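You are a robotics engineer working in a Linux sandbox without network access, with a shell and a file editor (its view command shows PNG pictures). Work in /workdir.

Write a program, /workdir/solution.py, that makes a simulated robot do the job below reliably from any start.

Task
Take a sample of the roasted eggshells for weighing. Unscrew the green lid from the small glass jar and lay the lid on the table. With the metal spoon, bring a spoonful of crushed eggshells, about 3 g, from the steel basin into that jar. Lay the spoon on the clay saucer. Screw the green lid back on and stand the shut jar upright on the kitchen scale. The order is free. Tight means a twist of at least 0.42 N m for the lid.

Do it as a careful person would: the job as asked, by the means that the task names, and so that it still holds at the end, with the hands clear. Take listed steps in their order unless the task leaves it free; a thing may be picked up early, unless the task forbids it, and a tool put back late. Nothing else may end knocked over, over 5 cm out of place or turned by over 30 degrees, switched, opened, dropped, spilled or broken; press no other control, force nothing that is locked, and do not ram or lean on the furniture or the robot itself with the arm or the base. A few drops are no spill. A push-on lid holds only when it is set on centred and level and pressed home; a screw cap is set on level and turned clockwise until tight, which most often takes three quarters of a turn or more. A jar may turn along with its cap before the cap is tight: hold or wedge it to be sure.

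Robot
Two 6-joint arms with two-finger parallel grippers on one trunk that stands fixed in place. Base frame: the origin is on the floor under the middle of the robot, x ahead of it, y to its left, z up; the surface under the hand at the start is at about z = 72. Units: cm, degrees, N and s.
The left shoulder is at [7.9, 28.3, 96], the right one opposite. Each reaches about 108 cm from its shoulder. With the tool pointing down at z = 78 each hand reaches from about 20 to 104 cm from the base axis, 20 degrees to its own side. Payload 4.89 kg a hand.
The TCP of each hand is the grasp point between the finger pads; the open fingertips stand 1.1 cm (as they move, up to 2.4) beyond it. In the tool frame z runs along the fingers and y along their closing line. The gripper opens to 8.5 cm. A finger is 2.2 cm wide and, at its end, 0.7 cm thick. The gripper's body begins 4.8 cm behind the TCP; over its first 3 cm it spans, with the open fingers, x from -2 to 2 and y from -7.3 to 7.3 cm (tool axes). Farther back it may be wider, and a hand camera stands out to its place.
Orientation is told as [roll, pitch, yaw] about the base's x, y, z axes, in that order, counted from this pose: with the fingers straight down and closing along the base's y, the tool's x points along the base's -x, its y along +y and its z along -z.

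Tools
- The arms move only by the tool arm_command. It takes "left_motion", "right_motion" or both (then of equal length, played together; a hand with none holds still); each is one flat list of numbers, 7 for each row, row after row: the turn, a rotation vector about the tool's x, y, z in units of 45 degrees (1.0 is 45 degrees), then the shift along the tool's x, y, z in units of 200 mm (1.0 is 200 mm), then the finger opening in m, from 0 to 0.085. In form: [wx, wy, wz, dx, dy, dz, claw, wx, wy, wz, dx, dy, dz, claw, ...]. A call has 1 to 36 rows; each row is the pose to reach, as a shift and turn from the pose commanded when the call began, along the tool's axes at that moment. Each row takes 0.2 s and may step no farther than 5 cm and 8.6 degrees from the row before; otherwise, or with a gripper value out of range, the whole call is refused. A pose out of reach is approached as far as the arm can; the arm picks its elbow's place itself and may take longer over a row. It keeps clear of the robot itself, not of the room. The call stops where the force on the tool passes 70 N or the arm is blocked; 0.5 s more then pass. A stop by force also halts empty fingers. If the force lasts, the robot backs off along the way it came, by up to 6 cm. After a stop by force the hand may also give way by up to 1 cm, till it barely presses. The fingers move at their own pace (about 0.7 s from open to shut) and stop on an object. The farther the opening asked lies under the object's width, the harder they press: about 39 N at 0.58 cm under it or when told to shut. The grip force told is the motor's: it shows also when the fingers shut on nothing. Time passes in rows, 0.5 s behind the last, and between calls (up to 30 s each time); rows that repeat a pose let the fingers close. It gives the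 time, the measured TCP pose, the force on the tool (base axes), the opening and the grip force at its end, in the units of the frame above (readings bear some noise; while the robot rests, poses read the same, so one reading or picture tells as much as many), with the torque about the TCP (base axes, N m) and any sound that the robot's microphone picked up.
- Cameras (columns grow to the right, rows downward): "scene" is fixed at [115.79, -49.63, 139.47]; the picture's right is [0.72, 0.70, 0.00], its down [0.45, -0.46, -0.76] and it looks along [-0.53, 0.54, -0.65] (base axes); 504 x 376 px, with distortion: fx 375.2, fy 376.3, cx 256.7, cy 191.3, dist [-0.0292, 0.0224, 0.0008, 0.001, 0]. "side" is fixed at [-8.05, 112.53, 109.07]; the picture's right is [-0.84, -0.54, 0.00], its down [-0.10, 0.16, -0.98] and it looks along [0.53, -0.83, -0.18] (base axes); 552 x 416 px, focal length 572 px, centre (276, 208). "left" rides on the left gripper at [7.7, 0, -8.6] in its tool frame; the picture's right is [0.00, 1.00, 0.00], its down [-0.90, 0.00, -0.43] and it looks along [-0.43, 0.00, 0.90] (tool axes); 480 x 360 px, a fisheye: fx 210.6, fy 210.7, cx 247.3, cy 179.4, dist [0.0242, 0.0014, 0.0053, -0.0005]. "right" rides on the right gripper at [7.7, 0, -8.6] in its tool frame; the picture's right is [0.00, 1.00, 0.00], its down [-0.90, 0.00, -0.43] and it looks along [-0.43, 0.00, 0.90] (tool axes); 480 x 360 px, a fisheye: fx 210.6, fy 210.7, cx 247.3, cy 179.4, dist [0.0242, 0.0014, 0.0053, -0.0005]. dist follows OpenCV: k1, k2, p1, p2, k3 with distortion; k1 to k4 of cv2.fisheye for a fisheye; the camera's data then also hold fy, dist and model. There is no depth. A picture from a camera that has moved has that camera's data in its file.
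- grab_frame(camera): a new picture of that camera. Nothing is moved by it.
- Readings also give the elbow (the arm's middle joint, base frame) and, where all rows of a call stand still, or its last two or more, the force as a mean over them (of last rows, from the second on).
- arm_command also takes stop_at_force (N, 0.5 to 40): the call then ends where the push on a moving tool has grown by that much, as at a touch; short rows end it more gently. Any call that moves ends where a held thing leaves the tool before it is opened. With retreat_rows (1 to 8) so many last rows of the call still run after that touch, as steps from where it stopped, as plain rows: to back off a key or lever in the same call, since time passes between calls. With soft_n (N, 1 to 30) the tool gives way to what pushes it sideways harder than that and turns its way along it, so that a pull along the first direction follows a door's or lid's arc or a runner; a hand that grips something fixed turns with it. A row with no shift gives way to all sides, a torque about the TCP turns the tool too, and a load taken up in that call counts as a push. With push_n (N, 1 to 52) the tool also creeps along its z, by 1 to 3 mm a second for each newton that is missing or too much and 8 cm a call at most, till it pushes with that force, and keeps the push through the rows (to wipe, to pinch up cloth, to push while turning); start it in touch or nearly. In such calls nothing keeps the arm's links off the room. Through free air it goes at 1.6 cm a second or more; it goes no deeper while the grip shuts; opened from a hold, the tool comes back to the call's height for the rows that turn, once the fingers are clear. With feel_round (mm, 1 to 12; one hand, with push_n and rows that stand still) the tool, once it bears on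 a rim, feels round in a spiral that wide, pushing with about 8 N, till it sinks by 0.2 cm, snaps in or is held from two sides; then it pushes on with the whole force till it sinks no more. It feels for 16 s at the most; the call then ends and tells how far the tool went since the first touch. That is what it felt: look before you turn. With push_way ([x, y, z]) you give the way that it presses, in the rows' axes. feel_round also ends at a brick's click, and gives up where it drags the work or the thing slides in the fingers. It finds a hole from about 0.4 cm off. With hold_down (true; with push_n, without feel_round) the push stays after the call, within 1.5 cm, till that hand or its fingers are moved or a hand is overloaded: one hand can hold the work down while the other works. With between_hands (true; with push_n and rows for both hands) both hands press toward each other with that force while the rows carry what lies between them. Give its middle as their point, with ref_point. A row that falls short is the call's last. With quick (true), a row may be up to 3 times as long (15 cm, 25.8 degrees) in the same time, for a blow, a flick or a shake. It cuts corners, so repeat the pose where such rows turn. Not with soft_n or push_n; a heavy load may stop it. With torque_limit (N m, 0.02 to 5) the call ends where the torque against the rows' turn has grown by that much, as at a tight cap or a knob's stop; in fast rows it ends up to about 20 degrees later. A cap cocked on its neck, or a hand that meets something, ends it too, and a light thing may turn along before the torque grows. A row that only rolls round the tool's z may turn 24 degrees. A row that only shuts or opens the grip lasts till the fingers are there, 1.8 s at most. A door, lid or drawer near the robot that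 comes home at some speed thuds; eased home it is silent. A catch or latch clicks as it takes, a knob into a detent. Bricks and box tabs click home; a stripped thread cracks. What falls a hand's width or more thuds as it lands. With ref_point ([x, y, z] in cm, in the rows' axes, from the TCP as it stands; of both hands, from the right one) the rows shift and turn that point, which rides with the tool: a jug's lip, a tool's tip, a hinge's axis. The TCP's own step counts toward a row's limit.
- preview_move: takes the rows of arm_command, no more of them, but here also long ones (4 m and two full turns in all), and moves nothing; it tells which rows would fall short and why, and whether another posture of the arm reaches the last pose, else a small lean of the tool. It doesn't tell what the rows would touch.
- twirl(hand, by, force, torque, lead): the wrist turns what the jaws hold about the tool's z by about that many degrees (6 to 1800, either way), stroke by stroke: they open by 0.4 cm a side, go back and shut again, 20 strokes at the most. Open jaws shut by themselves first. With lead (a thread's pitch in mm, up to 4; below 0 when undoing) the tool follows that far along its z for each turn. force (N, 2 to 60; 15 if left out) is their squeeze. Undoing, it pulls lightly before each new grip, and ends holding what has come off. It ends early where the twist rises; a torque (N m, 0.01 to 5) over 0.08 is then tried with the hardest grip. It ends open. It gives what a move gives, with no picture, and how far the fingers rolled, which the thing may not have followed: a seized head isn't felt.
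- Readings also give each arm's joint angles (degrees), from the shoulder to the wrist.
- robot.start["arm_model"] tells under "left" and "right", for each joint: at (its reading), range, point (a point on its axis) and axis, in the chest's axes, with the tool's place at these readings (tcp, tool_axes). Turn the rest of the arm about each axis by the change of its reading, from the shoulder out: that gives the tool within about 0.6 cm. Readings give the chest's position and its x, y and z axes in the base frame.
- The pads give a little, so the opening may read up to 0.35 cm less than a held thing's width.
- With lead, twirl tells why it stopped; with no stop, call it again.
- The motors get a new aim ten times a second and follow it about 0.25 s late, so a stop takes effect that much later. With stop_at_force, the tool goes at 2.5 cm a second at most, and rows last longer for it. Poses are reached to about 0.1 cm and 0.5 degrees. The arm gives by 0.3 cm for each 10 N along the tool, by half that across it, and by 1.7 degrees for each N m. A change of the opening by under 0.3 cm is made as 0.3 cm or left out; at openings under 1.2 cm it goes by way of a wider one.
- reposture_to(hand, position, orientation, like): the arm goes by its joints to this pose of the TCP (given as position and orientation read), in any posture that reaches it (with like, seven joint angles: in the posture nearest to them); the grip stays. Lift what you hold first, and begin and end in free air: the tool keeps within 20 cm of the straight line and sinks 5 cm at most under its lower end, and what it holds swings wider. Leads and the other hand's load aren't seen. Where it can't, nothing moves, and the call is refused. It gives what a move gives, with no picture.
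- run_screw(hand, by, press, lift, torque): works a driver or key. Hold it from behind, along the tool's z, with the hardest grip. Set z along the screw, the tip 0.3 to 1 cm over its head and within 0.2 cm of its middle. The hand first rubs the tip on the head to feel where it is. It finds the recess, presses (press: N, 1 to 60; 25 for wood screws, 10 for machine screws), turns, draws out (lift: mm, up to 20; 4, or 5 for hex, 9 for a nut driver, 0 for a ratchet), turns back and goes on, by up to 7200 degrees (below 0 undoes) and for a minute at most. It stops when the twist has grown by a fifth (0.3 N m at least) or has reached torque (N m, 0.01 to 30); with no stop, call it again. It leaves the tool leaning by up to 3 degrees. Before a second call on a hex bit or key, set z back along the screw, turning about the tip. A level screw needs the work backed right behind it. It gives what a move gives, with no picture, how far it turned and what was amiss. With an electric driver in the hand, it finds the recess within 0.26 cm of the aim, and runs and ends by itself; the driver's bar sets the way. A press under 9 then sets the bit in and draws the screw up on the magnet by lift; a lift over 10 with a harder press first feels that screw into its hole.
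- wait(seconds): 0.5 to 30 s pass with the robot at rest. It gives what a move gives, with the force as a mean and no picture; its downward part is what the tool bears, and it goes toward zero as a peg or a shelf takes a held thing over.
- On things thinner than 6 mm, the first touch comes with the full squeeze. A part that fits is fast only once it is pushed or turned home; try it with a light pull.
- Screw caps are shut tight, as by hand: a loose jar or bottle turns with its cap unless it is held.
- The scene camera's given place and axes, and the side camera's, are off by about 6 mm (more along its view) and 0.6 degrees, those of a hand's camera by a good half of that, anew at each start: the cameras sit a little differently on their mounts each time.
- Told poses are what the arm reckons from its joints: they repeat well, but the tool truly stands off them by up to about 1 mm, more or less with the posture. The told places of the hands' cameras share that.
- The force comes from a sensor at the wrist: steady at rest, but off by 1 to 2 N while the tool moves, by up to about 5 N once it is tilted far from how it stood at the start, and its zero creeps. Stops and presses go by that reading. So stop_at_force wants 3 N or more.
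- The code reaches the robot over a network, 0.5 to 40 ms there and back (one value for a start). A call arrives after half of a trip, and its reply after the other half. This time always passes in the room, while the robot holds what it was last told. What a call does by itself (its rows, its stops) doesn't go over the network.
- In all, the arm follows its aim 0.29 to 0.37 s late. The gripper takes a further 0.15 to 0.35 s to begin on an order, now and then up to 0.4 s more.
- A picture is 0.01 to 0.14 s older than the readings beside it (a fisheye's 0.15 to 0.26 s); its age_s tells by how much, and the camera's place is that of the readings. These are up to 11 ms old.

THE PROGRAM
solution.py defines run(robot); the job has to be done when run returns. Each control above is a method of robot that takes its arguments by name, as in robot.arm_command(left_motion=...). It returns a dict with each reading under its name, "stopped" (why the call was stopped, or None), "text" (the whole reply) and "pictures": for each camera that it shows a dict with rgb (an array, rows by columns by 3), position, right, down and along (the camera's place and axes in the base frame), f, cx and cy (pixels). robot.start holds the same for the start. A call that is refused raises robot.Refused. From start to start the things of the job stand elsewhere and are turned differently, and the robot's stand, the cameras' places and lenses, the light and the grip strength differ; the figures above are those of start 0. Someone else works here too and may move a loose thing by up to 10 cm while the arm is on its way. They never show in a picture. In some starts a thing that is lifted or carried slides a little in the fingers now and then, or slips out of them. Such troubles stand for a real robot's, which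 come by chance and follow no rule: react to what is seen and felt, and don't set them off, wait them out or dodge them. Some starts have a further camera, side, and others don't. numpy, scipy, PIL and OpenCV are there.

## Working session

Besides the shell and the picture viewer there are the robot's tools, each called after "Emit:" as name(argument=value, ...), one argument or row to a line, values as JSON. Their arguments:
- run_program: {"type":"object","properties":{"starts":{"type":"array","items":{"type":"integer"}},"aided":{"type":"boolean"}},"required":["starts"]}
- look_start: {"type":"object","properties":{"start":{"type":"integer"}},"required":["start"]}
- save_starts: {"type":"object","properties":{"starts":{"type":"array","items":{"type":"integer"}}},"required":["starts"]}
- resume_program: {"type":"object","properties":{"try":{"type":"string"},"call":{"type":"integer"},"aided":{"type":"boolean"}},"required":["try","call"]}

Start 0 reads:
time: 0.0
left_position: [70.75, 37.72, 102.34]
left_orientation: [0.0, 0.0, 0.1]
left_contact_force: [0.0, 0.0, 0.0]
left_wrist_torque: [0.0, 0.0, 0.0]
left_width: 8.51
left_finger_force: 0.1
left_joint angles: [-8.1, 21.2, 0.0, 82.2, 103.4, 90.0, -8.0]
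left_elbow: [21.31, 43.5, 135.59]
right_position: [55.91, -22.67, 102.11]
right_orientation: [0.0, 0.0, 0.0]
right_contact_force: [0.0, 0.0, 0.0]
right_wrist_torque: [0.0, 0.0, 0.0]
right_width: 8.51
right_finger_force: 0.1
right_joint angles: [6.7, 6.0, 0.0, 101.7, 107.8, 90.0, 6.7]
right_elbow: [10.39, -40.82, 138.3]
chest position: [-0.01, 0.01, 96.0]
chest axes: [[1.0, -0.0002, 0.0], [0.0002, 1.0, 0.0], [0.0, 0.0, 1.0]]
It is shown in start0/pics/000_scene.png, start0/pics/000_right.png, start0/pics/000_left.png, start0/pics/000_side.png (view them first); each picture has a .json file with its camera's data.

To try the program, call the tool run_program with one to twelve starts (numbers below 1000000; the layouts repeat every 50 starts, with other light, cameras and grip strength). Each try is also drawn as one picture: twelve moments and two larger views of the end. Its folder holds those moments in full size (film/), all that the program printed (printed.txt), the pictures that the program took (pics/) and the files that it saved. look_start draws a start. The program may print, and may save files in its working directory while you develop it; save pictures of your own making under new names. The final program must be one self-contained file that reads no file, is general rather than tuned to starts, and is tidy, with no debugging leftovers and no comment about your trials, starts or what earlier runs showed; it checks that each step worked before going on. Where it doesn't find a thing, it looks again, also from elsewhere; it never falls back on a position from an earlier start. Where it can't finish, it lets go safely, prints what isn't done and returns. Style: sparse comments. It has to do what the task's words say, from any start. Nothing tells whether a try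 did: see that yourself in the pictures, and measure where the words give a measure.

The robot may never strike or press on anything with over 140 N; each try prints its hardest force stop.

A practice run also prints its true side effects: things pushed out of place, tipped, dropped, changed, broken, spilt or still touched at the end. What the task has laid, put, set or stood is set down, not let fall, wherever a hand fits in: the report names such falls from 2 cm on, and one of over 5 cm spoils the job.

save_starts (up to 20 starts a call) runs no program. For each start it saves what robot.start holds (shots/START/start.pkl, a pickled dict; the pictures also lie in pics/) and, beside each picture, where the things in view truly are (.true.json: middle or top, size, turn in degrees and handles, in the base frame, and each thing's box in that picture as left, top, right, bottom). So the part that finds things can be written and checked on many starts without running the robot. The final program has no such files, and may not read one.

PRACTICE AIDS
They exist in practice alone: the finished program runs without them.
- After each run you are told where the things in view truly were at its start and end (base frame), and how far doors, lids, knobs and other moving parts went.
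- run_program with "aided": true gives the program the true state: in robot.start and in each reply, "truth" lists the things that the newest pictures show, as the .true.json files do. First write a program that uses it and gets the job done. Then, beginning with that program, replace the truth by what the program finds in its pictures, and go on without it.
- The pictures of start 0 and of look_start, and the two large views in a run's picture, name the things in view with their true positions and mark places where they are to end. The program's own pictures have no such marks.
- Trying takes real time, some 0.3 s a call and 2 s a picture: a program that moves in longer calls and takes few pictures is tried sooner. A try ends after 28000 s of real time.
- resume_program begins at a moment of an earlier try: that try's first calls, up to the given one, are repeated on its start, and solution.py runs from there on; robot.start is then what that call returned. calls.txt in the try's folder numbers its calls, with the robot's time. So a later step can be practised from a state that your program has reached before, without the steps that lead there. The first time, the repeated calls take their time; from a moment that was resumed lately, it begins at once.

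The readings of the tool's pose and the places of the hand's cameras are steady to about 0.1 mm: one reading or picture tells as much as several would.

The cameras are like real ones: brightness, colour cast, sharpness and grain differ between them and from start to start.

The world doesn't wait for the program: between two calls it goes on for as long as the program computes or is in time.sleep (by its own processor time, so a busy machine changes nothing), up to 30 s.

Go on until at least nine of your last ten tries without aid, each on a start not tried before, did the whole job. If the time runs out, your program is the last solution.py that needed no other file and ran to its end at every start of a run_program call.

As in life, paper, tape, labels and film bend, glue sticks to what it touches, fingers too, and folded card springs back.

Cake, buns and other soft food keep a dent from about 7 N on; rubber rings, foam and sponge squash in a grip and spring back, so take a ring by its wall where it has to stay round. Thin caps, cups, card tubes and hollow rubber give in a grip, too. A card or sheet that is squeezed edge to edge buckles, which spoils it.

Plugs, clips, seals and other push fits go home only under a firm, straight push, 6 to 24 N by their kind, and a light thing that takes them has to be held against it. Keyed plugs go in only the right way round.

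```bash
cd /workdir; ls -laR . | head -60; cat start0/pics/*.json; nproc; free -g; python3 -c "import cv2,scipy,numpy;print(cv2.__version__,scipy.__version__,numpy.__version__)"; pip list 2>/dev/null
```

```text
.:
total 16
drwxr-xr-x  4 agent agent 4096 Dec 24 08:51 .
drwxr-xr-x 22 root  root  4096 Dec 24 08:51 ..
drwxr-xr-x  2 agent agent 4096 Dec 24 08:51 pics
drwxr-xr-x  3 agent agent 4096 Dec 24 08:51 start0

./pics:
total 8
drwxr-xr-x 2 agent agent 4096 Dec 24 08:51 .
drwxr-xr-x 4 agent agent 4096 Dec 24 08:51 ..

./start0:
total 12
drwxr-xr-x 3 agent agent 4096 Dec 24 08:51 .
drwxr-xr-x 4 agent agent 4096 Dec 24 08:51 ..
drwxr-xr-x 2 agent agent 4096 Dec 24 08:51 pics

./start0/pics:
total 1272
drwxr-xr-x 2 agent agent   4096 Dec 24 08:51 .
drwxr-xr-x 3 agent agent   4096 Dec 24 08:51 ..
-rw-r--r-- 1 agent agent    266 Jan  1  1970 000_left.json
-rw-r--r-- 1 agent agent 275964 Jan  1  1970 000_left.png
-rw-r--r-- 1 agent agent    272 Jan  1  1970 000_right.json
-rw-r--r-- 1 agent agent 282378 Jan  1  1970 000_right.png
-rw-r--r-- 1 agent agent    273 Jan  1  1970 000_scene.json
-rw-r--r-- 1 agent agent 320213 Jan  1  1970 000_scene.png
-rw-r--r-- 1 agent agent    198 Jan  1  1970 000_side.json
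-rw-r--r-- 1 agent agent 390636 Jan  1  1970 000_side.png
{"position": [62.99, 37.79, 111.03], "right": [-0.0021, 1.0, -0.001], "down": [0.9036, 0.0023, 0.4285], "along": [0.4285, 0.0, -0.9036], "f": 210.6, "cx": 247.3, "cy": 179.4, "fy": 210.7, "dist": [0.0242, 0.0014, 0.0053, -0.0005], "model": "fisheye", "age_s": 0.233}{"position": [48.41, -22.59, 110.75], "right": [0.0007, 1.0, -0.0007], "down": [0.9029, -0.0004, 0.4297], "along": [0.4297, -0.0009, -0.9029], "f": 210.6, "cx": 247.3, "cy": 179.4, "fy": 210.7, "dist": [0.0242, 0.0014, 0.0053, -0.0005], "model": "fisheye", "age_s": 0.184}{"position": [115.79, -49.63, 139.47], "right": [0.7154, 0.6987, 0.0], "down": [0.4534, -0.4643, -0.7608], "along": [-0.5316, 0.5443, -0.649], "f": 375.2, "cx": 256.7, "cy": 191.3, "fy": 376.3, "dist": [-0.0292, 0.0224, 0.0008, 0.001, 0], "model": "radial", "age_s": 0.071}{"position": [-8.05, 112.53, 109.07], "right": [-0.8433, -0.5374, 0.0], "down": [-0.0989, 0.1553, -0.9829], "along": [0.5282, -0.8289, -0.1841], "f": 571.5, "cx": 276.0, "cy": 208.0, "age_s": 0.087}2
               total        used        free      shared  buff/cache   available
Mem:               3           0           3           0           0           3
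Swap:              0           0           0
4.12.0 1.16.1 2.3.5
```

View /workdir/start0/pics/000_scene.png

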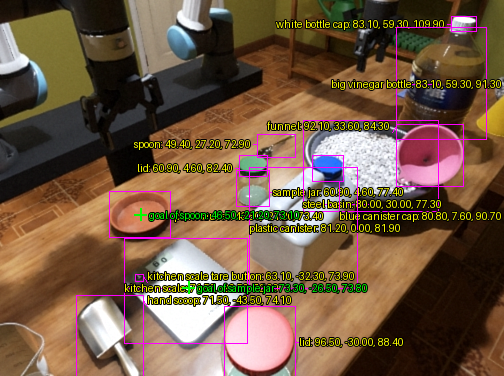

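View /workdir/start0/pics/000_right.png

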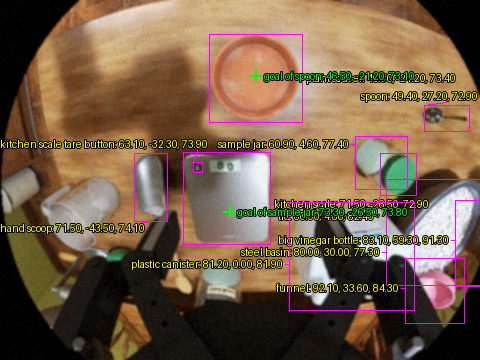

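View /workdir/start0/pics/000_left.png

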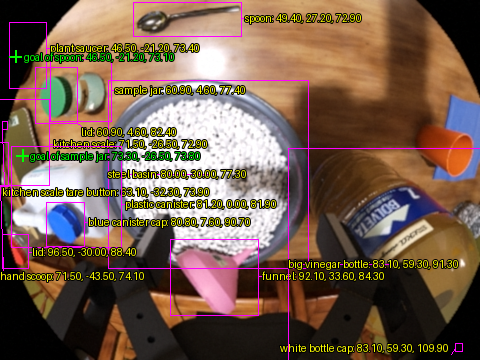

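View /workdir/start0/pics/000_side.png

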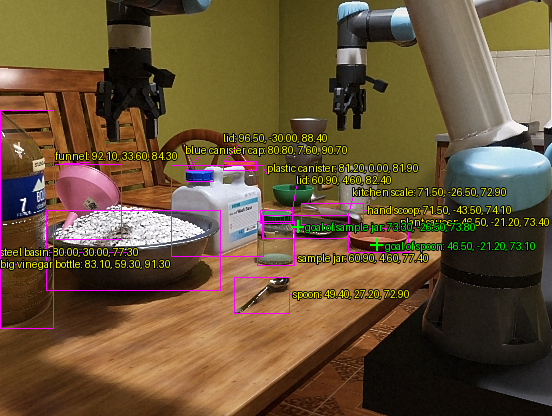

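Emit:
save_starts(
  starts=[0,1,2,3,4,5,6,7,8,9,10,11,12,13,14,15,16,17,18,19],
)

```text
shots/0: start.pkl, pics/000_scene.true.json, pics/000_right.true.json, pics/000_left.true.json, pics/000_side.true.json
shots/1: start.pkl, pics/000_scene.true.json, pics/000_right.true.json, pics/000_left.true.json, pics/000_side.true.json
shots/2: start.pkl, pics/000_scene.true.json, pics/000_right.true.json, pics/000_left.true.json, pics/000_side.true.json
shots/3: start.pkl, pics/000_scene.true.json, pics/000_right.true.json, pics/000_left.true.json, pics/000_side.true.json
shots/4: start.pkl, pics/000_scene.true.json, pics/000_right.true.json, pics/000_left.true.json, pics/000_side.true.json
shots/5: start.pkl, pics/000_scene.true.json, pics/000_right.true.json, pics/000_left.true.json, pics/000_side.true.json
shots/6: start.pkl, pics/000_scene.true.json, pics/000_right.true.json, pics/000_left.true.json, pics/000_side.true.json
shots/7: start.pkl, pics/000_scene.true.json, pics/000_right.true.json, pics/000_left.true.json, pics/000_side.true.json
shots/8: start.pkl, pics/000_scene.true.json, pics/000_right.true.json, pics/000_left.true.json, pics/000_side.true.json
shots/9: start.pkl, pics/000_scene.true.json, pics/000_right.true.json, pics/000_left.true.json, pics/000_side.true.json
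shots/10: start.pkl, pics/000_scene.true.json, pics/000_right.true.json, pics/000_left.true.json, pics/000_side.true.json
shots/11: start.pkl, pics/000_scene.true.json, pics/000_right.true.json, pics/000_left.true.json, pics/000_side.true.json
shots/12: start.pkl, pics/000_scene.true.json, pics/000_right.true.json, pics/000_left.true.json, pics/000_side.true.json
shots/13: start.pkl, pics/000_scene.true.json, pics/000_right.true.json, pics/000_left.true.json, pics/000_side.true.json
shots/14: start.pkl, pics/000_scene.true.json, pics/000_right.true.json, pics/000_left.true.json, pics/000_side.true.json
shots/15: start.pkl, pics/000_scene.true.json, pics/000_right.true.json, pics/000_left.true.json, pics/000_side.true.json
shots/16: start.pkl, pics/000_scene.true.json, pics/000_right.true.json, pics/000_left.true.json, pics/000_side.true.json
shots/17: start.pkl, pics/000_scene.true.json, pics/000_right.true.json, pics/000_left.true.json, pics/000_side.true.json
shots/18: start.pkl, pics/000_scene.true.json, pics/000_right.true.json, pics/000_left.true.json, pics/000_side.true.json
shots/19: start.pkl, pics/000_scene.true.json, pics/000_right.true.json, pics/000_left.true.json, pics/000_side.true.json
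```

```bash
cd /workdir; ls shots/0 shots/0/pics; cat shots/0/pics/000_scene.true.json; echo; python3 -c "
import pickle
s=pickle.load(open('shots/0/start.pkl','rb'))
for k,v in s.items():
    if k=='pictures':
        for c,p in v.items(): print(c,{a:(b if a!='rgb' else b.shape) for a,b in p.items()})
    else: print(k,':',v)
"
```

```text
shots/0:
pics
start.pkl

shots/0/pics:
000_left.json
000_left.png
000_left.true.json
000_right.json
000_right.png
000_right.true.json
000_scene.json
000_scene.png
000_scene.true.json
000_side.json
000_side.png
000_side.true.json
{"time_s": 0.0, "things": [{"name": "sample jar", "centre": [60.9, 4.6, 77.4], "size": [8.4, 8.4, 10.8], "yaw": 162.0, "tilt": 0, "foot_top_z": [72.0, 82.8], "box": [236, 170, 269, 206]}, {"name": "spoon", "centre": [49.4, 27.2, 72.9], "size": [18.9, 3.9, 1.8], "yaw": -86.0, "tilt": 0, "foot_top_z": [72.0, 73.8], "handles": [[49.2, 29.8, 72.8]], "box": [257, 134, 295, 157]}, {"name": "steel basin", "centre": [80.0, 30.0, 77.3], "size": [36.1, 36.1, 10.6], "yaw": -90.0, "tilt": 0, "foot_top_z": [72.0, 82.6], "box": [303, 120, 438, 211]}, {"name": "plant saucer", "centre": [46.5, -21.2, 73.4], "size": [15.0, 15.0, 2.8], "yaw": -135.0, "tilt": 0, "foot_top_z": [72.0, 74.8], "box": [109, 191, 170, 237]}, {"name": "kitchen scale pan", "top": [73.3, -26.5, 73.8], "size": [14.6, 14.0], "yaw": -88.0}, {"name": "white bottle cap", "centre": [83.1, 59.3, 109.9], "size": [5.2, 5.2, 2.0], "yaw": -46.0, "tilt": 0, "foot_top_z": [108.9, 110.9], "box": [451, 16, 476, 31]}, {"name": "funnel", "centre": [92.1, 33.6, 84.3], "size": [15.8, 13.5, 14.1], "yaw": -115.0, "tilt": 52, "foot_top_z": [72.0, 96.7], "box": [396, 124, 463, 186]}, {"name": "big vinegar bottle", "centre": [83.1, 59.3, 91.3], "size": [18.5, 18.0, 38.6], "yaw":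 -46.0, "tilt": 0, "foot_top_z": [72.0, 110.6], "box": [396, 27, 486, 139]}, {"name": "kitchen scale tare button", "centre": [63.1, -32.3, 73.9], "handles": [[63.1, -32.3, 74.1]], "moves": "slides", "axis": [0.0, 0.0, -1.0], "now": -0.0, "shut_open": [0.0, 0.2], "box": [135, 274, 143, 281]}, {"name": "kitchen scale", "centre": [71.5, -26.5, 72.9], "size": [17.0, 22.0, 1.8], "yaw": -88.0, "tilt": 0, "foot_top_z": [72.0, 73.8], "box": [124, 238, 247, 343]}, {"name": "blue canister cap", "centre": [80.8, 7.6, 90.7], "size": [6.2, 6.2, 1.9], "yaw": -87.0, "tilt": 0, "foot_top_z": [89.8, 91.7], "box": [312, 155, 343, 181]}, {"name": "lid", "centre": [60.9, 4.6, 82.4], "size": [7.2, 7.1, 1.5], "yaw": 162.0, "tilt": 0, "foot_top_z": [81.6, 83.1], "box": [239, 155, 267, 176]}, {"name": "hand scoop", "centre": [71.5, -43.5, 74.1], "size": [21.9, 7.5, 4.1], "yaw": -4.0, "tilt": 0, "foot_top_z": [72.0, 76.1], "handles": [[78.0, -43.8, 74.5]], "box": [76, 295, 143, 384]}, {"name": "plastic canister", "centre": [81.2, 0.0, 81.9], "size": [22.5, 15.0, 19.9], "yaw": -87.0, "tilt": 0, "foot_top_z": [72.0, 91.9], "handles": [[81.5, -4.3, 90.2]], "box": [249, 167, 357, 288]}, {"name": "lid", "centre": [96.5, -30.0, 88.4], "size": [10.0, 9.8, 1.5], "yaw": -105.0, "tilt": 0, "foot_top_z": [87.6, 89.1], "box": [224, 306, 295, 376]}]}
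stopped : None
text : time: 0.0
left_position: [70.75, 37.72, 102.34]
left_orientation: [0.0, 0.0, 0.1]
left_contact_force: [0.0, 0.0, 0.0]
left_wrist_torque: [0.0, 0.0, 0.0]
left_width: 8.51
left_finger_force: 0.1
left_joint angles: [-8.1, 21.2, 0.0, 82.2, 103.4, 90.0, -8.0]
left_elbow: [21.31, 43.5, 135.59]
right_position: [55.91, -22.67, 102.11]
right_orientation: [0.0, 0.0, 0.0]
right_contact_force: [0.0, 0.0, 0.0]
right_wrist_torque: [0.0, 0.0, 0.0]
right_width: 8.51
right_finger_force: 0.1
right_joint angles: [6.7, 6.0, 0.0, 101.7, 107.8, 90.0, 6.7]
right_elbow: [10.39, -40.82, 138.3]
chest position: [-0.01, 0.01, 96.0]
chest axes: [[1.0, -0.0002, 0.0], [0.0002, 1.0, 0.0], [0.0, 0.0, 1.0]]
time : 0.0
left_position : [70.75, 37.72, 102.34]
left_orientation : [0.0, 0.0, 0.1]
left_contact_force : [0.0, 0.0, 0.0]
left_wrist_torque : [0.0, 0.0, 0.0]
left_width : 8.51
left_finger_force : 0.1
left_joint angles : [-8.1, 21.2, 0.0, 82.2, 103.4, 90.0, -8.0]
left_elbow : [21.31, 43.5, 135.59]
right_position : [55.91, -22.67, 102.11]
right_orientation : [0.0, 0.0, 0.0]
right_contact_force : [0.0, 0.0, 0.0]
right_wrist_torque : [0.0, 0.0, 0.0]
right_width : 8.51
right_finger_force : 0.1
right_joint angles : [6.7, 6.0, 0.0, 101.7, 107.8, 90.0, 6.7]
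right_elbow : [10.39, -40.82, 138.3]
chest position : [-0.01, 0.01, 96.0]
chest axes : [[1.0, -0.0002, 0.0], [0.0002, 1.0, 0.0], [0.0, 0.0, 1.0]]
scene {'position': array([115.79, -49.63, 139.47]), 'right': array([0.7154, 0.6987, 0.    ]), 'down': array([ 0.4534, -0.4643, -0.7608]), 'along': array([-0.5316,  0.5443, -0.649 ]), 'f': 375.2, 'cx': 256.7, 'cy': 191.3, 'fy': 376.3, 'dist': array([-0.0292,  0.0224,  0.0008,  0.001 ,  0.    ]), 'model': 'radial', 'age_s': 0.071, 'rgb': (376, 504, 3)}
right {'position': array([ 48.41, -22.59, 110.75]), 'right': array([ 7.e-04,  1.e+00, -7.e-04]), 'down': array([ 9.029e-01, -4.000e-04,  4.297e-01]), 'along': array([ 4.297e-01, -9.000e-04, -9.029e-01]), 'f': 210.6, 'cx': 247.3, 'cy': 179.4, 'fy': 210.7, 'dist': array([ 0.0242,  0.0014,  0.0053, -0.0005]), 'model': 'fisheye', 'age_s': 0.184, 'rgb': (360, 480, 3)}
left {'position': array([ 62.99,  37.79, 111.03]), 'right': array([-0.0021,  1.    , -0.001 ]), 'down': array([0.9036, 0.0023, 0.4285]), 'along': array([ 0.4285,  0.    , -0.9036]), 'f': 210.6, 'cx': 247.3, 'cy': 179.4, 'fy': 210.7, 'dist': array([ 0.0242,  0.0014,  0.0053, -0.0005]), 'model': 'fisheye', 'age_s': 0.233, 'rgb': (360, 480, 3)}
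side {'position': array([ -8.05, 112.53, 109.07]), 'right': array([-0.8433, -0.5374,  0.    ]), 'down': array([-0.0989,  0.1553, -0.9829]), 'along': array([ 0.5282, -0.8289, -0.1841]), 'f': 571.5, 'cx': 276.0, 'cy': 208.0, 'age_s': 0.087, 'rgb': (416, 552, 3)}
arm_model : {'left': {'at': [-8.12, 21.18, 0.0, 82.2, 103.35, 90.04, -8.0], 'range': [[-170.0, 170.0], [-95.0, 112.0], [0.0, 0.0], [2.0, 164.0], [-66.0, 273.0], [-170.0, 170.0], [-175.0, 175.0]], 'point': [[6.0, 42.0, 0.0], [7.95, 28.34, 0.0], [7.95, 28.34, 0.0], [21.3, 43.48, 39.63], [59.06, 48.86, 30.55], [60.85, 36.29, 30.55], [70.74, 37.71, 20.55]], 'axis': [[0.0, 0.0, -1.0], [-0.1413, 0.99, 0.0], [0.0, 0.0, 0.0], [-0.1413, 0.99, 0.0], [0.1413, -0.99, 0.0], [0.99, 0.1413, -0.0006], [0.0007, -0.0005, 1.0]], 'slides': [False, False, False, False, False, False, False], 'tcp': [70.73, 37.72, 6.34], 'tool_axes': [[-1.0, -0.0021, 0.0007], [-0.0021, 1.0, 0.0005], [-0.0007, 0.0005, -1.0]]}, 'right': {'at': [6.67, 6.04, 0.0, 101.69, 107.78, 89.97, 6.7], 'range': [[-170.0, 170.0], [-95.0, 112.0], [0.0, 0.0], [2.0, 164.0], [-66.0, 273.0], [-170.0, 170.0], [-175.0, 175.0]], 'point': [[6.0, -42.0, 0.0], [4.4, -28.29, 0.0], [4.4, -28.29, 0.0], [10.36, -40.79, 42.26], [47.44, -36.45, 30.33], [45.97, -23.83, 30.33], [55.91, -22.67, 20.34]], 'axis': [[0.0, 0.0, 1.0], [-0.1162, 0.9932, 0.0], [0.0, 0.0, 0.0], [-0.1162, 0.9932, 0.0], [0.1162, -0.9932, 0.0], [-0.9932, -0.1162, -0.0008], [0.0008, 0.0006, -1.0]], 'slides': [False, False, False, False, False, False, False], 'tcp': [55.92, -22.66, 6.13], 'tool_axes': [[-1.0, 0.0005, -0.0008], [0.0005, 1.0, 0.0006], [0.0008, 0.0006, -1.0]]}}
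```

Emit:
save_starts(
  starts=[20,21,22,23,24,25,26,27,28,29,30,31,32,33,34,35,36,37,38,39],
)

```text
shots/20: start.pkl, pics/000_scene.true.json, pics/000_right.true.json, pics/000_left.true.json, pics/000_side.true.json
shots/21: start.pkl, pics/000_scene.true.json, pics/000_right.true.json, pics/000_left.true.json, pics/000_side.true.json
shots/22: start.pkl, pics/000_scene.true.json, pics/000_right.true.json, pics/000_left.true.json, pics/000_side.true.json
shots/23: start.pkl, pics/000_scene.true.json, pics/000_right.true.json, pics/000_left.true.json, pics/000_side.true.json
shots/24: start.pkl, pics/000_scene.true.json, pics/000_right.true.json, pics/000_left.true.json, pics/000_side.true.json
shots/25: start.pkl, pics/000_scene.true.json, pics/000_right.true.json, pics/000_left.true.json, pics/000_side.true.json
shots/26: start.pkl, pics/000_scene.true.json, pics/000_right.true.json, pics/000_left.true.json, pics/000_side.true.json
shots/27: start.pkl, pics/000_scene.true.json, pics/000_right.true.json, pics/000_left.true.json, pics/000_side.true.json
shots/28: start.pkl, pics/000_scene.true.json, pics/000_right.true.json, pics/000_left.true.json, pics/000_side.true.json
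shots/29: start.pkl, pics/000_scene.true.json, pics/000_right.true.json, pics/000_left.true.json, pics/000_side.true.json
shots/30: start.pkl, pics/000_scene.true.json, pics/000_right.true.json, pics/000_left.true.json, pics/000_side.true.json
shots/31: start.pkl, pics/000_scene.true.json, pics/000_right.true.json, pics/000_left.true.json, pics/000_side.true.json
shots/32: start.pkl, pics/000_scene.true.json, pics/000_right.true.json, pics/000_left.true.json, pics/000_side.true.json
shots/33: start.pkl, pics/000_scene.true.json, pics/000_right.true.json, pics/000_left.true.json, pics/000_side.true.json
shots/34: start.pkl, pics/000_scene.true.json, pics/000_right.true.json, pics/000_left.true.json, pics/000_side.true.json
shots/35: start.pkl, pics/000_scene.true.json, pics/000_right.true.json, pics/000_left.true.json, pics/000_side.true.json
shots/36: start.pkl, pics/000_scene.true.json, pics/000_right.true.json, pics/000_left.true.json, pics/000_side.true.json
shots/37: start.pkl, pics/000_scene.true.json, pics/000_right.true.json, pics/000_left.true.json, pics/000_side.true.json
shots/38: start.pkl, pics/000_scene.true.json, pics/000_right.true.json, pics/000_left.true.json, pics/000_side.true.json
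shots/39: start.pkl, pics/000_scene.true.json, pics/000_right.true.json, pics/000_left.true.json, pics/000_side.true.json
```

```bash
cd /workdir; mkdir -p dev; cat > dev/common.py <<'E'
import json,pickle,glob,numpy as np
def truth(s):
    T={}
    for f in sorted(glob.glob(f'/workdir/shots/{s}/pics/*.true.json')):
        for t in json.load(open(f))['things']:
            n=t['name']
            if n=='lid' and t['size'][0]>9.0: n='biglid'
            T.setdefault(n,t)
    return T
def start(s): return pickle.load(open(f'/workdir/shots/{s}/start.pkl','rb'))
E
cd dev; python3 -c "
from common import *
names=set()
for s in range(40):
    T=truth(s); st=start(s); names|=set(T)
    o=f'{s:2d} '
    for n in ['sample jar','spoon','steel basin','plant saucer','kitchen scale','plastic canister','funnel','big vinegar bottle']:
        t=T.get(n)
        o+= (f'{n[-6:]} {t[\"centre\"][0]:5.1f} {t[\"centre\"][1]:5.1f} {t[\"yaw\"]:4.0f}| ' if t else n+' none |')
    print(o)
print(names)
for s in range(40):
    T=truth(s); st=start(s)
    print(s,st['left_position'],st['right_position'],st['chest position'],list(st['pictures']),[ (T[n]['size'],T[n]['foot_top_z']) for n in ['sample jar','lid','spoon','steel basin','plant saucer']])
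"
```

```text
 0 le jar  60.9   4.6  162| spoon  49.4  27.2  -86|  basin  80.0  30.0  -90| saucer  46.5 -21.2 -135|  scale  71.5 -26.5  -88| nister  81.2   0.0  -87| funnel  92.1  33.6 -115| bottle  83.1  59.3  -46| 
 1 le jar  53.8  -6.6  -48| spoon  33.3   8.2   -3|  basin  75.0  25.0  -90| saucer  34.1 -15.8   95|  scale  66.5 -31.5  -88| nister  76.2  -5.0  -87| funnel  87.1  28.6 -115| bottle  78.1  54.3  -46| 
 2 le jar  58.0   5.0  -90| spoon  52.2  21.3  -58|  basin  80.0  30.0  -90| saucer  48.2 -11.6  135|  scale  71.5 -26.5  -88| nister  81.2   0.0  -87| funnel  92.1  33.6 -115| bottle  83.1  59.3  -46| 
 3 le jar  45.2  -4.1 -110| spoon  46.8  43.8   45|  basin  80.0  30.0  -90| saucer  38.5 -22.4 -107|  scale  71.5 -26.5  -88| nister  81.2   0.0  -87| funnel  92.1  33.6 -115| bottle  83.1  59.3  -46| 
 4 le jar  48.3   8.2  107| spoon  38.3  30.5   67|  basin  80.0  30.0  -90| saucer  46.1 -29.8   28|  scale  71.5 -26.5  -88| nister  81.2   0.0  -87| funnel  92.1  33.6 -115| bottle  83.1  59.3  -46| 
 5 le jar  59.4  13.4  149| spoon  53.6  50.5  -75|  basin  85.0  30.0  -90| saucer  51.4 -37.6   18|  scale  76.5 -26.5  -88| nister  86.2   0.0  -87| funnel  97.1  33.6 -115| bottle  88.1  59.3  -46| 
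 6 le jar  44.3  11.5  -41| spoon  44.6  46.4  163|  basin  80.0  30.0  -90| saucer  39.2  -9.7 -174|  scale  71.5 -26.5  -88| nister  81.2   0.0  -87| funnel none |bottle  83.1  59.3  -46| 
 7 le jar  54.2  19.9  -46| spoon  34.6  12.0  -81|  basin  80.0  30.0  -90| saucer  47.5 -32.4 -132|  scale  71.5 -26.5  -88| plastic canister none |funnel  92.1  33.6 -115| bottle  83.1  59.3  -46| 
 8 le jar  31.1   6.3 -130| spoon  41.3  23.5   83|  basin  75.0  35.0  -90| saucer  36.1 -33.1 -133|  scale  66.5 -21.5  -88| nister  76.2   5.0  -87| funnel  87.1  38.6 -115| bottle  78.1  64.3  -46| 
 9 le jar  58.9  19.7    4| spoon  46.2  28.3  -78|  basin  85.0  25.0  -90| saucer  51.2 -24.1  122|  scale  76.5 -31.5  -88| nister  86.2  -5.0  -87| funnel  97.1  28.6 -115| bottle  88.1  54.3  -46| 
10 le jar  49.2  -1.2  117| spoon  48.3  19.1  -57|  basin  80.0  30.0  -90| saucer  45.9 -37.8   -4|  scale  71.5 -26.5  -88| nister  81.2   0.0  -87| funnel  92.1  33.6 -115| big vinegar bottle none |
11 le jar  56.4  -8.0 -138| spoon  37.8  31.0  139|  basin  80.0  25.0  -90| saucer  37.5 -12.9  -23|  scale  71.5 -31.5  -88| nister  81.2  -5.0  -87| funnel  92.1  28.6 -115| big vinegar bottle none |
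12 le jar  42.8  -3.6 -156| spoon  39.6  49.8   67|  basin  85.0  30.0  -90| saucer  42.9 -39.5   77|  scale  76.5 -26.5  -88| nister  86.2   0.0  -87| funnel  97.1  33.6 -115| big vinegar bottle none |
13 le jar  43.2   5.6   94| spoon  39.8  19.6  177|  basin  80.0  30.0  -90| saucer  44.6 -15.6    8|  scale  71.5 -26.5  -88| nister  81.2   0.0  -87| funnel  92.1  33.6 -115| bottle  83.1  59.3  -46| 
14 le jar  55.3  -1.5  131| spoon  32.3   3.9  -88|  basin  75.0  25.0  -90| saucer  33.4 -17.2   18|  scale  66.5 -31.5  -88| nister  76.2  -5.0  -87| funnel  87.1  28.6 -115| bottle  78.1  54.3  -46| 
15 le jar  51.6  21.5  -82| spoon  44.8   1.3 -131|  basin  80.0  25.0  -90| saucer  38.3 -21.6   44|  scale  71.5 -31.5  -88| nister  81.2  -5.0  -87| funnel  92.1  28.6 -115| bottle  83.1  54.3  -46| 
16 le jar  52.0  17.2 -116| spoon  40.7  51.2   84|  basin  85.0  35.0  -90| saucer  53.4 -10.7  173|  scale  76.5 -21.5  -88| nister  86.2   5.0  -87| funnel none |big vinegar bottle none |
17 le jar  59.6  -2.5   97| spoon  43.1  38.1  149|  basin  80.0  35.0  -90| saucer  43.3 -41.0   41|  scale  71.5 -21.5  -88| nister  81.2   5.0  -87| funnel  92.1  38.6 -115| bottle  83.1  64.3  -46| 
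18 le jar  55.3  19.7   87| spoon  35.1   6.8   55|  basin  80.0  25.0  -90| saucer  40.8 -41.2   62|  scale  71.5 -31.5  -88| nister  81.2  -5.0  -87| funnel  92.1  28.6 -115| bottle  83.1  54.3  -46| 
19 le jar  36.3   4.5   78| spoon  42.2  33.3 -164|  basin  80.0  30.0  -90| saucer  44.3 -27.7   78|  scale  71.5 -26.5  -88| nister  81.2   0.0  -87| funnel  92.1  33.6 -115| big vinegar bottle none |
20 le jar  50.5  23.7 -132| spoon  49.0  57.6  -78|  basin  85.0  35.0  -90| saucer  42.6 -20.1 -124|  scale  76.5 -21.5  -88| nister  86.2   5.0  -87| funnel  97.1  38.6 -115| bottle  88.1  64.3  -46| 
21 le jar  65.5   4.5  -81| spoon  37.2  25.5  137|  basin  80.0  30.0  -90| saucer  42.7  -1.4 -175|  scale  71.5 -26.5  -88| nister  81.2   0.0  -87| funnel  92.1  33.6 -115| bottle  83.1  59.3  -46| 
22 le jar  52.5 -11.3   84| spoon  47.5  46.2  -58|  basin  80.0  25.0  -90| saucer  47.5 -37.6  121|  scale  71.5 -31.5  -88| nister  81.2  -5.0  -87| funnel  92.1  28.6 -115| big vinegar bottle none |
23 le jar  57.8  11.2  112| spoon  47.9  52.7 -158|  basin  85.0  35.0  -90| saucer  48.7 -14.5  125|  scale  76.5 -21.5  -88| nister  86.2   5.0  -87| funnel  97.1  38.6 -115| bottle  88.1  64.3  -46| 
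24 le jar  41.7  14.4   44| spoon  42.4  53.6  -85|  basin  75.0  35.0  -90| saucer  42.6  -9.6  100|  scale  66.5 -21.5  -88| nister  76.2   5.0  -87| funnel  87.1  38.7 -115| bottle  78.1  64.3  -46| 
25 le jar  37.0  -4.8  137| spoon  37.6  37.1 -142|  basin  80.0  30.0  -90| saucer  56.2  -6.4 -160|  scale  71.5 -26.5  -88| nister  81.2   0.0  -87| funnel  92.1  33.6 -115| bottle  83.1  59.3  -46| 
26 le jar  59.4  11.1   38| spoon  50.2  44.3   13|  basin  85.0  30.0  -90| saucer  52.8 -11.8   19|  scale  76.5 -26.5  -88| nister  86.2   0.0  -87| funnel  97.1  33.6 -115| bottle  88.1  59.3  -46| 
27 le jar  41.4  -5.6  -27| spoon  35.9  17.3   88|  basin  75.0  30.0  -90| saucer  42.6 -33.6   50|  scale  66.5 -26.5  -88| nister  76.2   0.0  -87| funnel  87.1  33.7 -115| bottle  78.1  59.3  -46| 
28 le jar  42.5   4.0  -78| spoon  47.6  30.4  -92|  basin  75.0  30.0  -90| saucer  44.2 -33.9 -107|  scale  66.5 -26.5  -88| nister  76.2   0.0  -87| funnel  87.1  33.6 -115| bottle  78.1  59.3  -46| 
29 le jar  63.9   0.2   95| spoon  49.3  31.2 -162|  basin  80.0  30.0  -90| saucer  47.8 -21.5  -53|  scale  71.5 -26.5  -88| nister  81.2   0.0  -87| funnel  92.1  33.6 -115| big vinegar bottle none |
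30 le jar  41.1  -2.2  151| spoon  37.7  19.8  -88|  basin  80.0  25.0  -90| saucer  37.6 -26.7  170|  scale  71.5 -31.5  -88| nister  81.2  -5.0  -87| funnel  92.1  28.6 -115| big vinegar bottle none |
31 le jar  57.3  -4.7  -13| spoon  40.0  41.4    7|  basin  80.0  30.0  -90| saucer  37.4 -24.5   -8|  scale  71.5 -26.5  -88| nister  81.2   0.0  -87| funnel  92.1  33.6 -115| bottle  83.1  59.3  -46| 
32 le jar  43.1   9.9 -104| spoon  42.3  46.9  -77|  basin  80.0  35.0  -90| saucer  45.6 -19.1  112|  scale  71.5 -21.5  -88| nister  81.2   5.0  -87| funnel  92.1  38.6 -115| bottle  83.1  64.3  -46| 
33 le jar  60.4  -2.1    6| spoon  42.7  39.7 -117|  basin  80.0  30.0  -90| saucer  40.4 -34.8   -1|  scale  71.5 -26.5  -88| nister  81.2   0.0  -87| funnel  92.1  33.6 -115| big vinegar bottle none |
34 le jar  44.5  -1.5  141| spoon  28.7  26.5  -80|  basin  75.0  35.0  -90| saucer  33.4 -22.7  152|  scale  66.5 -21.5  -88| nister  76.2   5.0  -87| funnel  87.1  38.6 -115| bottle  78.1  64.3  -46| 
35 le jar  55.8  13.6   93| spoon  50.1  36.5   74|  basin  85.0  30.0  -90| saucer  49.7 -36.3   60|  scale  76.5 -26.5  -88| nister  86.2   0.0  -87| funnel  97.1  33.6 -115| big vinegar bottle none |
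36 le jar  55.0   0.8   90| spoon  33.3  14.6 -105|  basin  80.0  25.0  -90| saucer  38.2 -31.5  146|  scale  71.5 -31.5  -88| nister  81.2  -5.0  -87| funnel  92.1  28.6 -115| bottle  83.1  54.3  -46| 
37 le jar  54.6   0.8 -147| spoon  54.3  48.3  -78|  basin  80.0  30.0  -90| saucer  45.1 -28.9  115|  scale  71.5 -26.5  -88| nister  81.2   0.0  -87| funnel  92.1  33.6 -115| big vinegar bottle none |
38 le jar  46.5  11.1  124| spoon  39.8  26.2   42|  basin  80.0  30.0  -90| saucer  36.4 -35.3   10|  scale  71.5 -26.5  -88| nister  81.2   0.0  -87| funnel  92.1  33.6 -115| bottle  83.1  59.3  -46| 
39 le jar  43.5   3.1  101| spoon  38.1  39.1 -107|  basin  80.0  35.0  -90| saucer  42.0 -34.4  126|  scale  71.5 -21.5  -88| nister  81.2   5.0  -87| funnel  92.1  38.6 -115| bottle  83.1  64.3  -46| 
{'kitchen scale pan', 'lid', 'sample jar', 'plant saucer', 'spoon', 'biglid', 'small batch jar', 'measuring jug', 'wooden spoon', 'hand scoop', 'steel basin', 'white bottle cap', 'plastic canister', 'big vinegar bottle', 'blue canister cap', 'funnel', 'kitchen scale tare button', 'kitchen scale'}
0 [70.75, 37.72, 102.34] [55.91, -22.67, 102.11] [-0.01, 0.01, 96.0] ['scene', 'right', 'left', 'side'] [([8.4, 8.4, 10.8], [72.0, 82.8]), ([7.2, 7.1, 1.5], [81.6, 83.1]), ([18.9, 3.9, 1.8], [72.0, 73.8]), ([36.1, 36.1, 10.6], [72.0, 82.6]), ([15.0, 15.0, 2.8], [72.0, 74.8])]
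1 [71.77, 22.29, 96.5] [58.34, -30.93, 98.8] [0.0, -0.02, 96.0] ['scene', 'right', 'left', 'side'] [([8.4, 8.4, 10.8], [72.0, 82.8]), ([7.2, 7.1, 1.5], [81.6, 83.1]), ([18.9, 3.9, 1.8], [72.0, 73.8]), ([36.1, 36.1, 10.6], [72.0, 82.6]), ([15.0, 15.0, 2.8], [72.0, 74.8])]
2 [68.54, 33.09, 106.76] [56.91, -18.47, 98.46] [0.02, 0.01, 96.0] ['scene', 'right', 'left', 'side'] [([8.4, 8.4, 10.8], [72.0, 82.8]), ([7.2, 7.1, 1.5], [81.6, 83.1]), ([18.9, 3.9, 1.8], [72.0, 73.8]), ([36.1, 36.1, 10.6], [72.0, 82.6]), ([15.0, 15.0, 2.8], [72.0, 74.8])]Traceback (most recent call last):
  File "<string>", line 14, in <module>
    print(s,st['left_position'],st['right_position'],st['chest position'],list(st['pictures']),[ (T[n]['size'],T[n]['foot_top_z']) for n in ['sample jar','lid','spoon','steel basin','plant saucer']])
                                                                                                  ~^^^
KeyError: 'lid'
```

```bash
cd /workdir/dev; python3 -c "
from common import *
for s in range(40):
    T=truth(s); st=start(s)
    print(s,st['left_position'],st['right_position'],list(st['pictures']),st['pictures']['scene']['position'],st['pictures']['scene']['rgb'].shape,st['pictures']['scene']['f'],st['pictures']['left']['f'],st['pictures']['left']['rgb'].shape,st['pictures']['left'].get('model'),st['pictures']['side']['position'],[ (T[n]['size']) for n in ['sample jar','spoon']],T['spoon']['foot_top_z'])
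"
python3 -c "
from common import *
import cv2
for cam in ['scene']:
  for k in range(2):
    ims=[]
    for s in range(k*12,k*12+12):
        im=start(s)['pictures'][cam]['rgb'][:,:,::-1].copy()
        im=cv2.resize(im,(504,376))
        cv2.putText(im,str(s),(5,20),0,0.7,(0,255,255),2)
        ims.append(im)
    cv2.imwrite(f'm_{cam}{k}.png',np.vstack([np.hstack(ims[i*4:i*4+4]) for i in range(3)]))
"
```

```text
0 [70.75, 37.72, 102.34] [55.91, -22.67, 102.11] ['scene', 'right', 'left', 'side'] [115.79 -49.63 139.47] (376, 504, 3) 375.2 210.6 (360, 480, 3) fisheye [ -8.05 112.53 109.07] [[8.4, 8.4, 10.8], [18.9, 3.9, 1.8]] [72.0, 73.8]
1 [71.77, 22.29, 96.5] [58.34, -30.93, 98.8] ['scene', 'right', 'left', 'side'] [147.32  24.39 175.32] (376, 504, 3) 489.5 210.6 (360, 480, 3) fisheye [116.53 -59.43 122.16] [[8.4, 8.4, 10.8], [18.9, 3.9, 1.8]] [72.0, 73.8]
2 [68.54, 33.09, 106.76] [56.91, -18.47, 98.46] ['scene', 'right', 'left', 'side'] [139.8  -46.85 176.18] (376, 504, 3) 489.5 210.6 (360, 480, 3) fisheye [  6.19  76.8  107.38] [[8.4, 8.4, 10.8], [18.9, 3.9, 1.8]] [72.0, 73.8]
3 [66.43, 39.83, 96.86] [70.41, -32.23, 101.08] ['scene', 'right', 'left', 'side'] [122.95 -13.72 157.3 ] (376, 504, 3) 396.6 210.6 (360, 480, 3) fisheye [ 35.82  96.72 118.96] [[8.4, 8.4, 10.8], [18.9, 3.9, 1.8]] [72.0, 73.8]
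4 [65.88, 29.39, 105.13] [53.11, -17.97, 96.81] ['scene', 'right', 'left', 'side'] [136.1  -64.12 167.49] (376, 504, 3) 489.5 210.6 (360, 480, 3) fisheye [143.96 -10.03 124.84] [[8.4, 8.4, 10.8], [18.9, 3.9, 1.8]] [72.0, 73.8]
5 [66.64, 37.96, 98.16] [67.56, -27.09, 101.72] ['scene', 'right', 'left', 'side'] [101.88 -59.13 161.42] (376, 504, 3) 348.4 210.6 (360, 480, 3) fisheye [ 29.09  94.89 128.24] [[8.4, 8.4, 10.8], [18.9, 3.9, 1.8]] [72.0, 73.8]
6 [48.72, 39.79, 96.67] [70.88, -19.39, 97.63] ['scene', 'right', 'left', 'side'] [113.31  21.39 169.86] (376, 504, 3) 358.5 210.6 (360, 480, 3) fisheye [ 18.21 -78.65 111.38] [[8.4, 8.4, 10.8], [18.9, 3.9, 1.8]] [72.0, 73.8]
7 [69.48, 31.82, 102.76] [67.28, -30.08, 100.28] ['scene', 'right', 'left', 'side'] [ 97.16 -49.35 154.01] (376, 504, 3) 335.0 210.6 (360, 480, 3) fisheye [ 43.63  93.43 105.18] [[8.4, 8.4, 10.8], [18.9, 3.9, 1.8]] [72.0, 73.8]
8 [65.5, 30.2, 97.7] [53.71, -15.9, 101.53] ['scene', 'right', 'left', 'side'] [104.86   1.37 167.98] (376, 504, 3) 323.3 210.6 (360, 480, 3) fisheye [ 50.47 -89.08 107.69] [[8.4, 8.4, 10.8], [18.9, 3.9, 1.8]] [72.0, 73.8]
9 [58.5, 31.01, 100.61] [61.86, -15.81, 102.42] ['scene', 'right', 'left', 'side'] [122.5  -35.25 152.86] (376, 504, 3) 351.7 210.6 (360, 480, 3) fisheye [ 34.51  86.02 122.9 ] [[8.4, 8.4, 10.8], [18.9, 3.9, 1.8]] [72.0, 73.8]
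10 [54.05, 14.59, 98.72] [68.13, -31.46, 102.07] ['scene', 'right', 'left', 'side'] [109.11  85.51 175.93] (376, 504, 3) 489.5 210.6 (360, 480, 3) fisheye [ -7.07 105.13 126.02] [[8.4, 8.4, 10.8], [18.9, 3.9, 1.8]] [72.0, 73.8]
11 [58.6, 19.54, 103.55] [50.53, -24.29, 104.08] ['scene', 'right', 'left', 'side'] [131.66 -52.94 184.44] (376, 504, 3) 443.0 210.6 (360, 480, 3) fisheye [ 24.53 -89.32 112.74] [[8.4, 8.4, 10.8], [18.9, 3.9, 1.8]] [72.0, 73.8]
12 [57.58, 23.19, 100.01] [65.26, -18.34, 96.66] ['scene', 'right', 'left', 'side'] [  6.89  81.14 147.87] (376, 504, 3) 371.9 210.6 (360, 480, 3) fisheye [  9.89 -88.84 112.16] [[8.4, 8.4, 10.8], [18.9, 3.9, 1.8]] [72.0, 73.8]
13 [65.59, 25.72, 105.76] [53.31, -17.52, 97.76] ['scene', 'right', 'left', 'side'] [115.52 -29.44 154.63] (376, 504, 3) 347.1 210.6 (360, 480, 3) fisheye [ 39.29  98.96 111.25] [[8.4, 8.4, 10.8], [18.9, 3.9, 1.8]] [72.0, 73.8]
14 [59.4, 22.22, 98.36] [54.45, -28.13, 98.03] ['scene', 'right', 'left', 'side'] [159.64 -11.95 159.95] (376, 504, 3) 489.5 210.6 (360, 480, 3) fisheye [ 36.91 -90.94 106.94] [[8.4, 8.4, 10.8], [18.9, 3.9, 1.8]] [72.0, 73.8]
15 [66.41, 32.93, 104.8] [69.53, -27.77, 97.23] ['scene', 'right', 'left', 'side'] [136.2    8.47 142.22] (376, 504, 3) 418.1 210.6 (360, 480, 3) fisheye [ 23.3   80.91 128.3 ] [[8.4, 8.4, 10.8], [18.9, 3.9, 1.8]] [72.0, 73.8]
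16 [53.73, 38.23, 106.01] [61.45, -4.57, 96.64] ['scene', 'right', 'left', 'side'] [ 73.3   90.94 153.56] (376, 504, 3) 362.8 210.6 (360, 480, 3) fisheye [  3.14 134.35 116.88] [[8.4, 8.4, 10.8], [18.9, 3.9, 1.8]] [72.0, 73.8]
17 [71.44, 25.71, 96.54] [62.2, -17.9, 100.87] ['scene', 'right', 'left', 'side'] [123.92 -28.92 160.29] (376, 504, 3) 392.2 210.6 (360, 480, 3) fisheye [ 27.56 -93.82 112.39] [[8.4, 8.4, 10.8], [18.9, 3.9, 1.8]] [72.0, 73.8]
18 [64.31, 24.29, 103.98] [66.55, -29.56, 99.08] ['scene', 'right', 'left', 'side'] [ 15.74  66.92 137.71] (376, 504, 3) 471.4 210.6 (360, 480, 3) fisheye [ 25.21 -91.88 108.03] [[8.4, 8.4, 10.8], [18.9, 3.9, 1.8]] [72.0, 73.8]
19 [54.7, 23.91, 100.25] [51.6, -21.86, 106.62] ['scene', 'right', 'left', 'side'] [130.09 -11.16 194.48] (376, 504, 3) 463.2 210.6 (360, 480, 3) fisheye [ 31.92 -82.8  114.88] [[8.4, 8.4, 10.8], [18.9, 3.9, 1.8]] [72.0, 73.8]
20 [65.95, 42.27, 98.53] [55.27, -9.58, 98.27] ['scene', 'right', 'left', 'side'] [ 94.09 -38.53 168.47] (376, 504, 3) 306.8 210.6 (360, 480, 3) fisheye [ 33.73 110.23 119.64] [[8.4, 8.4, 10.8], [18.9, 3.9, 1.8]] [72.0, 73.8]
21 [54.28, 32.84, 104.63] [54.63, -12.65, 105.45] ['scene', 'right', 'left', 'side'] [118.83  33.9  155.93] (376, 504, 3) 413.6 210.6 (360, 480, 3) fisheye [  5.81 -72.37 114.49] [[8.4, 8.4, 10.8], [18.9, 3.9, 1.8]] [72.0, 73.8]
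22 [58.28, 14.27, 96.09] [71.16, -27.93, 96.87] ['scene', 'right', 'left', 'side'] [  4.82  73.13 140.11] (376, 504, 3) 363.1 210.6 (360, 480, 3) fisheye [ 18.3  -85.89 115.05] [[8.4, 8.4, 10.8], [18.9, 3.9, 1.8]] [72.0, 73.8]
23 [65.97, 37.43, 102.37] [55.29, -9.26, 106.25] ['scene', 'right', 'left', 'side'] [113.77  39.68 168.75] (376, 504, 3) 393.1 210.6 (360, 480, 3) fisheye [  1.25  85.62 117.98] [[8.4, 8.4, 10.8], [18.9, 3.9, 1.8]] [72.0, 73.8]
24 [56.41, 43.85, 99.43] [55.98, -3.16, 98.32] ['scene', 'right', 'left', 'side'] [123.83  39.27 155.98] (376, 504, 3) 416.2 210.6 (360, 480, 3) fisheye [ 15.62 -68.29 115.33] [[8.4, 8.4, 10.8], [18.9, 3.9, 1.8]] [72.0, 73.8]
25 [70.74, 34.61, 101.47] [56.33, -21.02, 99.3] ['scene', 'right', 'left', 'side'] [116.28 -50.28 136.08] (376, 504, 3) 358.5 210.6 (360, 480, 3) fisheye [ 18.23 -78.54 115.29] [[8.4, 8.4, 10.8], [18.9, 3.9, 1.8]] [72.0, 73.8]
26 [57.32, 34.49, 101.65] [61.15, -13.94, 104.15] ['scene', 'right', 'left', 'side'] [ 28.73 -68.41 135.6 ] (376, 504, 3) 419.8 210.6 (360, 480, 3) fisheye [-15.42 106.98 112.82] [[8.4, 8.4, 10.8], [18.9, 3.9, 1.8]] [72.0, 73.8]
27 [64.2, 25.1, 100.85] [52.7, -29.96, 104.81] ['scene', 'right', 'left', 'side'] [ -3.54 -96.57 150.5 ] (376, 504, 3) 489.5 210.6 (360, 480, 3) fisheye [119.1  -52.34 125.46] [[8.4, 8.4, 10.8], [18.9, 3.9, 1.8]] [72.0, 73.8]
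28 [57.08, 23.87, 98.56] [52.16, -20.52, 105.13] ['scene', 'right', 'left', 'side'] [127.29   2.97 148.75] (376, 504, 3) 395.2 210.6 (360, 480, 3) fisheye [  2.68 -66.65 122.95] [[8.4, 8.4, 10.8], [18.9, 3.9, 1.8]] [72.0, 73.8]
29 [63.03, 23.01, 99.25] [65.99, -30.75, 96.03] ['scene', 'right', 'left', 'side'] [124.83  17.68 156.39] (376, 504, 3) 413.0 210.6 (360, 480, 3) fisheye [-10.49 111.08 117.01] [[8.4, 8.4, 10.8], [18.9, 3.9, 1.8]] [72.0, 73.8]
30 [53.11, 18.01, 103.53] [58.88, -28.95, 105.04] ['scene', 'right', 'left', 'side'] [121.77 -46.21 138.92] (376, 504, 3) 369.6 210.6 (360, 480, 3) fisheye [ -0.    71.3  125.08] [[8.4, 8.4, 10.8], [18.9, 3.9, 1.8]] [72.0, 73.8]
31 [61.18, 25.09, 103.18] [57.34, -26.13, 105.05] ['scene', 'right', 'left', 'side'] [140.43   6.81 142.19] (376, 504, 3) 436.9 210.6 (360, 480, 3) fisheye [ 22.51 -81.85 107.84] [[8.4, 8.4, 10.8], [18.9, 3.9, 1.8]] [72.0, 73.8]
32 [59.36, 41.48, 97.53] [60.71, -11.88, 104.93] ['scene', 'right', 'left', 'side'] [126.85  -0.2  155.22] (376, 504, 3) 383.5 210.6 (360, 480, 3) fisheye [ 39.08 -73.42 124.16] [[8.4, 8.4, 10.8], [18.9, 3.9, 1.8]] [72.0, 73.8]
33 [53.42, 26.14, 99.86] [53.48, -16.88, 100.97] ['scene', 'right', 'left', 'side'] [124.5    6.61 161.2 ] (376, 504, 3) 412.5 210.6 (360, 480, 3) fisheye [ 15.75  86.63 120.36] [[8.4, 8.4, 10.8], [18.9, 3.9, 1.8]] [72.0, 73.8]
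34 [68.43, 28.02, 101.99] [57.87, -17.45, 103.29] ['scene', 'right', 'left', 'side'] [114.8  -33.02 142.64] (376, 504, 3) 370.1 210.6 (360, 480, 3) fisheye [ 16.54  98.12 103.88] [[8.4, 8.4, 10.8], [18.9, 3.9, 1.8]] [72.0, 73.8]
35 [57.38, 30.71, 102.67] [69.39, -25.12, 98.02] ['scene', 'right', 'left', 'side'] [114.46  59.01 151.88] (376, 504, 3) 429.5 210.6 (360, 480, 3) fisheye [140.23 -48.99 128.65] [[8.4, 8.4, 10.8], [18.9, 3.9, 1.8]] [72.0, 73.8]
36 [62.17, 19.69, 101.57] [55.0, -23.59, 97.45] ['scene', 'right', 'left', 'side'] [115.57 -36.88 151.86] (376, 504, 3) 339.4 210.6 (360, 480, 3) fisheye [ 11.97  80.39 123.22] [[8.4, 8.4, 10.8], [18.9, 3.9, 1.8]] [72.0, 73.8]
37 [56.56, 28.64, 100.25] [65.5, -22.14, 98.02] ['scene', 'right', 'left', 'side'] [116.14  60.83 154.49] (376, 504, 3) 445.4 210.6 (360, 480, 3) fisheye [ 32.53 -78.41 118.  ] [[8.4, 8.4, 10.8], [18.9, 3.9, 1.8]] [72.0, 73.8]
38 [64.15, 32.61, 96.13] [56.99, -18.96, 99.82] ['scene', 'right', 'left', 'side'] [ 96.89 -42.35 165.8 ] (376, 504, 3) 330.7 210.6 (360, 480, 3) fisheye [ 21.33 -84.3  111.19] [[8.4, 8.4, 10.8], [18.9, 3.9, 1.8]] [72.0, 73.8]
39 [70.17, 29.06, 103.92] [56.95, -25.82, 97.13] ['scene', 'right', 'left', 'side'] [ 37.85  84.55 142.69] (376, 504, 3) 365.0 210.6 (360, 480, 3) fisheye [ 24.83 -86.14 111.56] [[8.4, 8.4, 10.8], [18.9, 3.9, 1.8]] [72.0, 73.8]
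```

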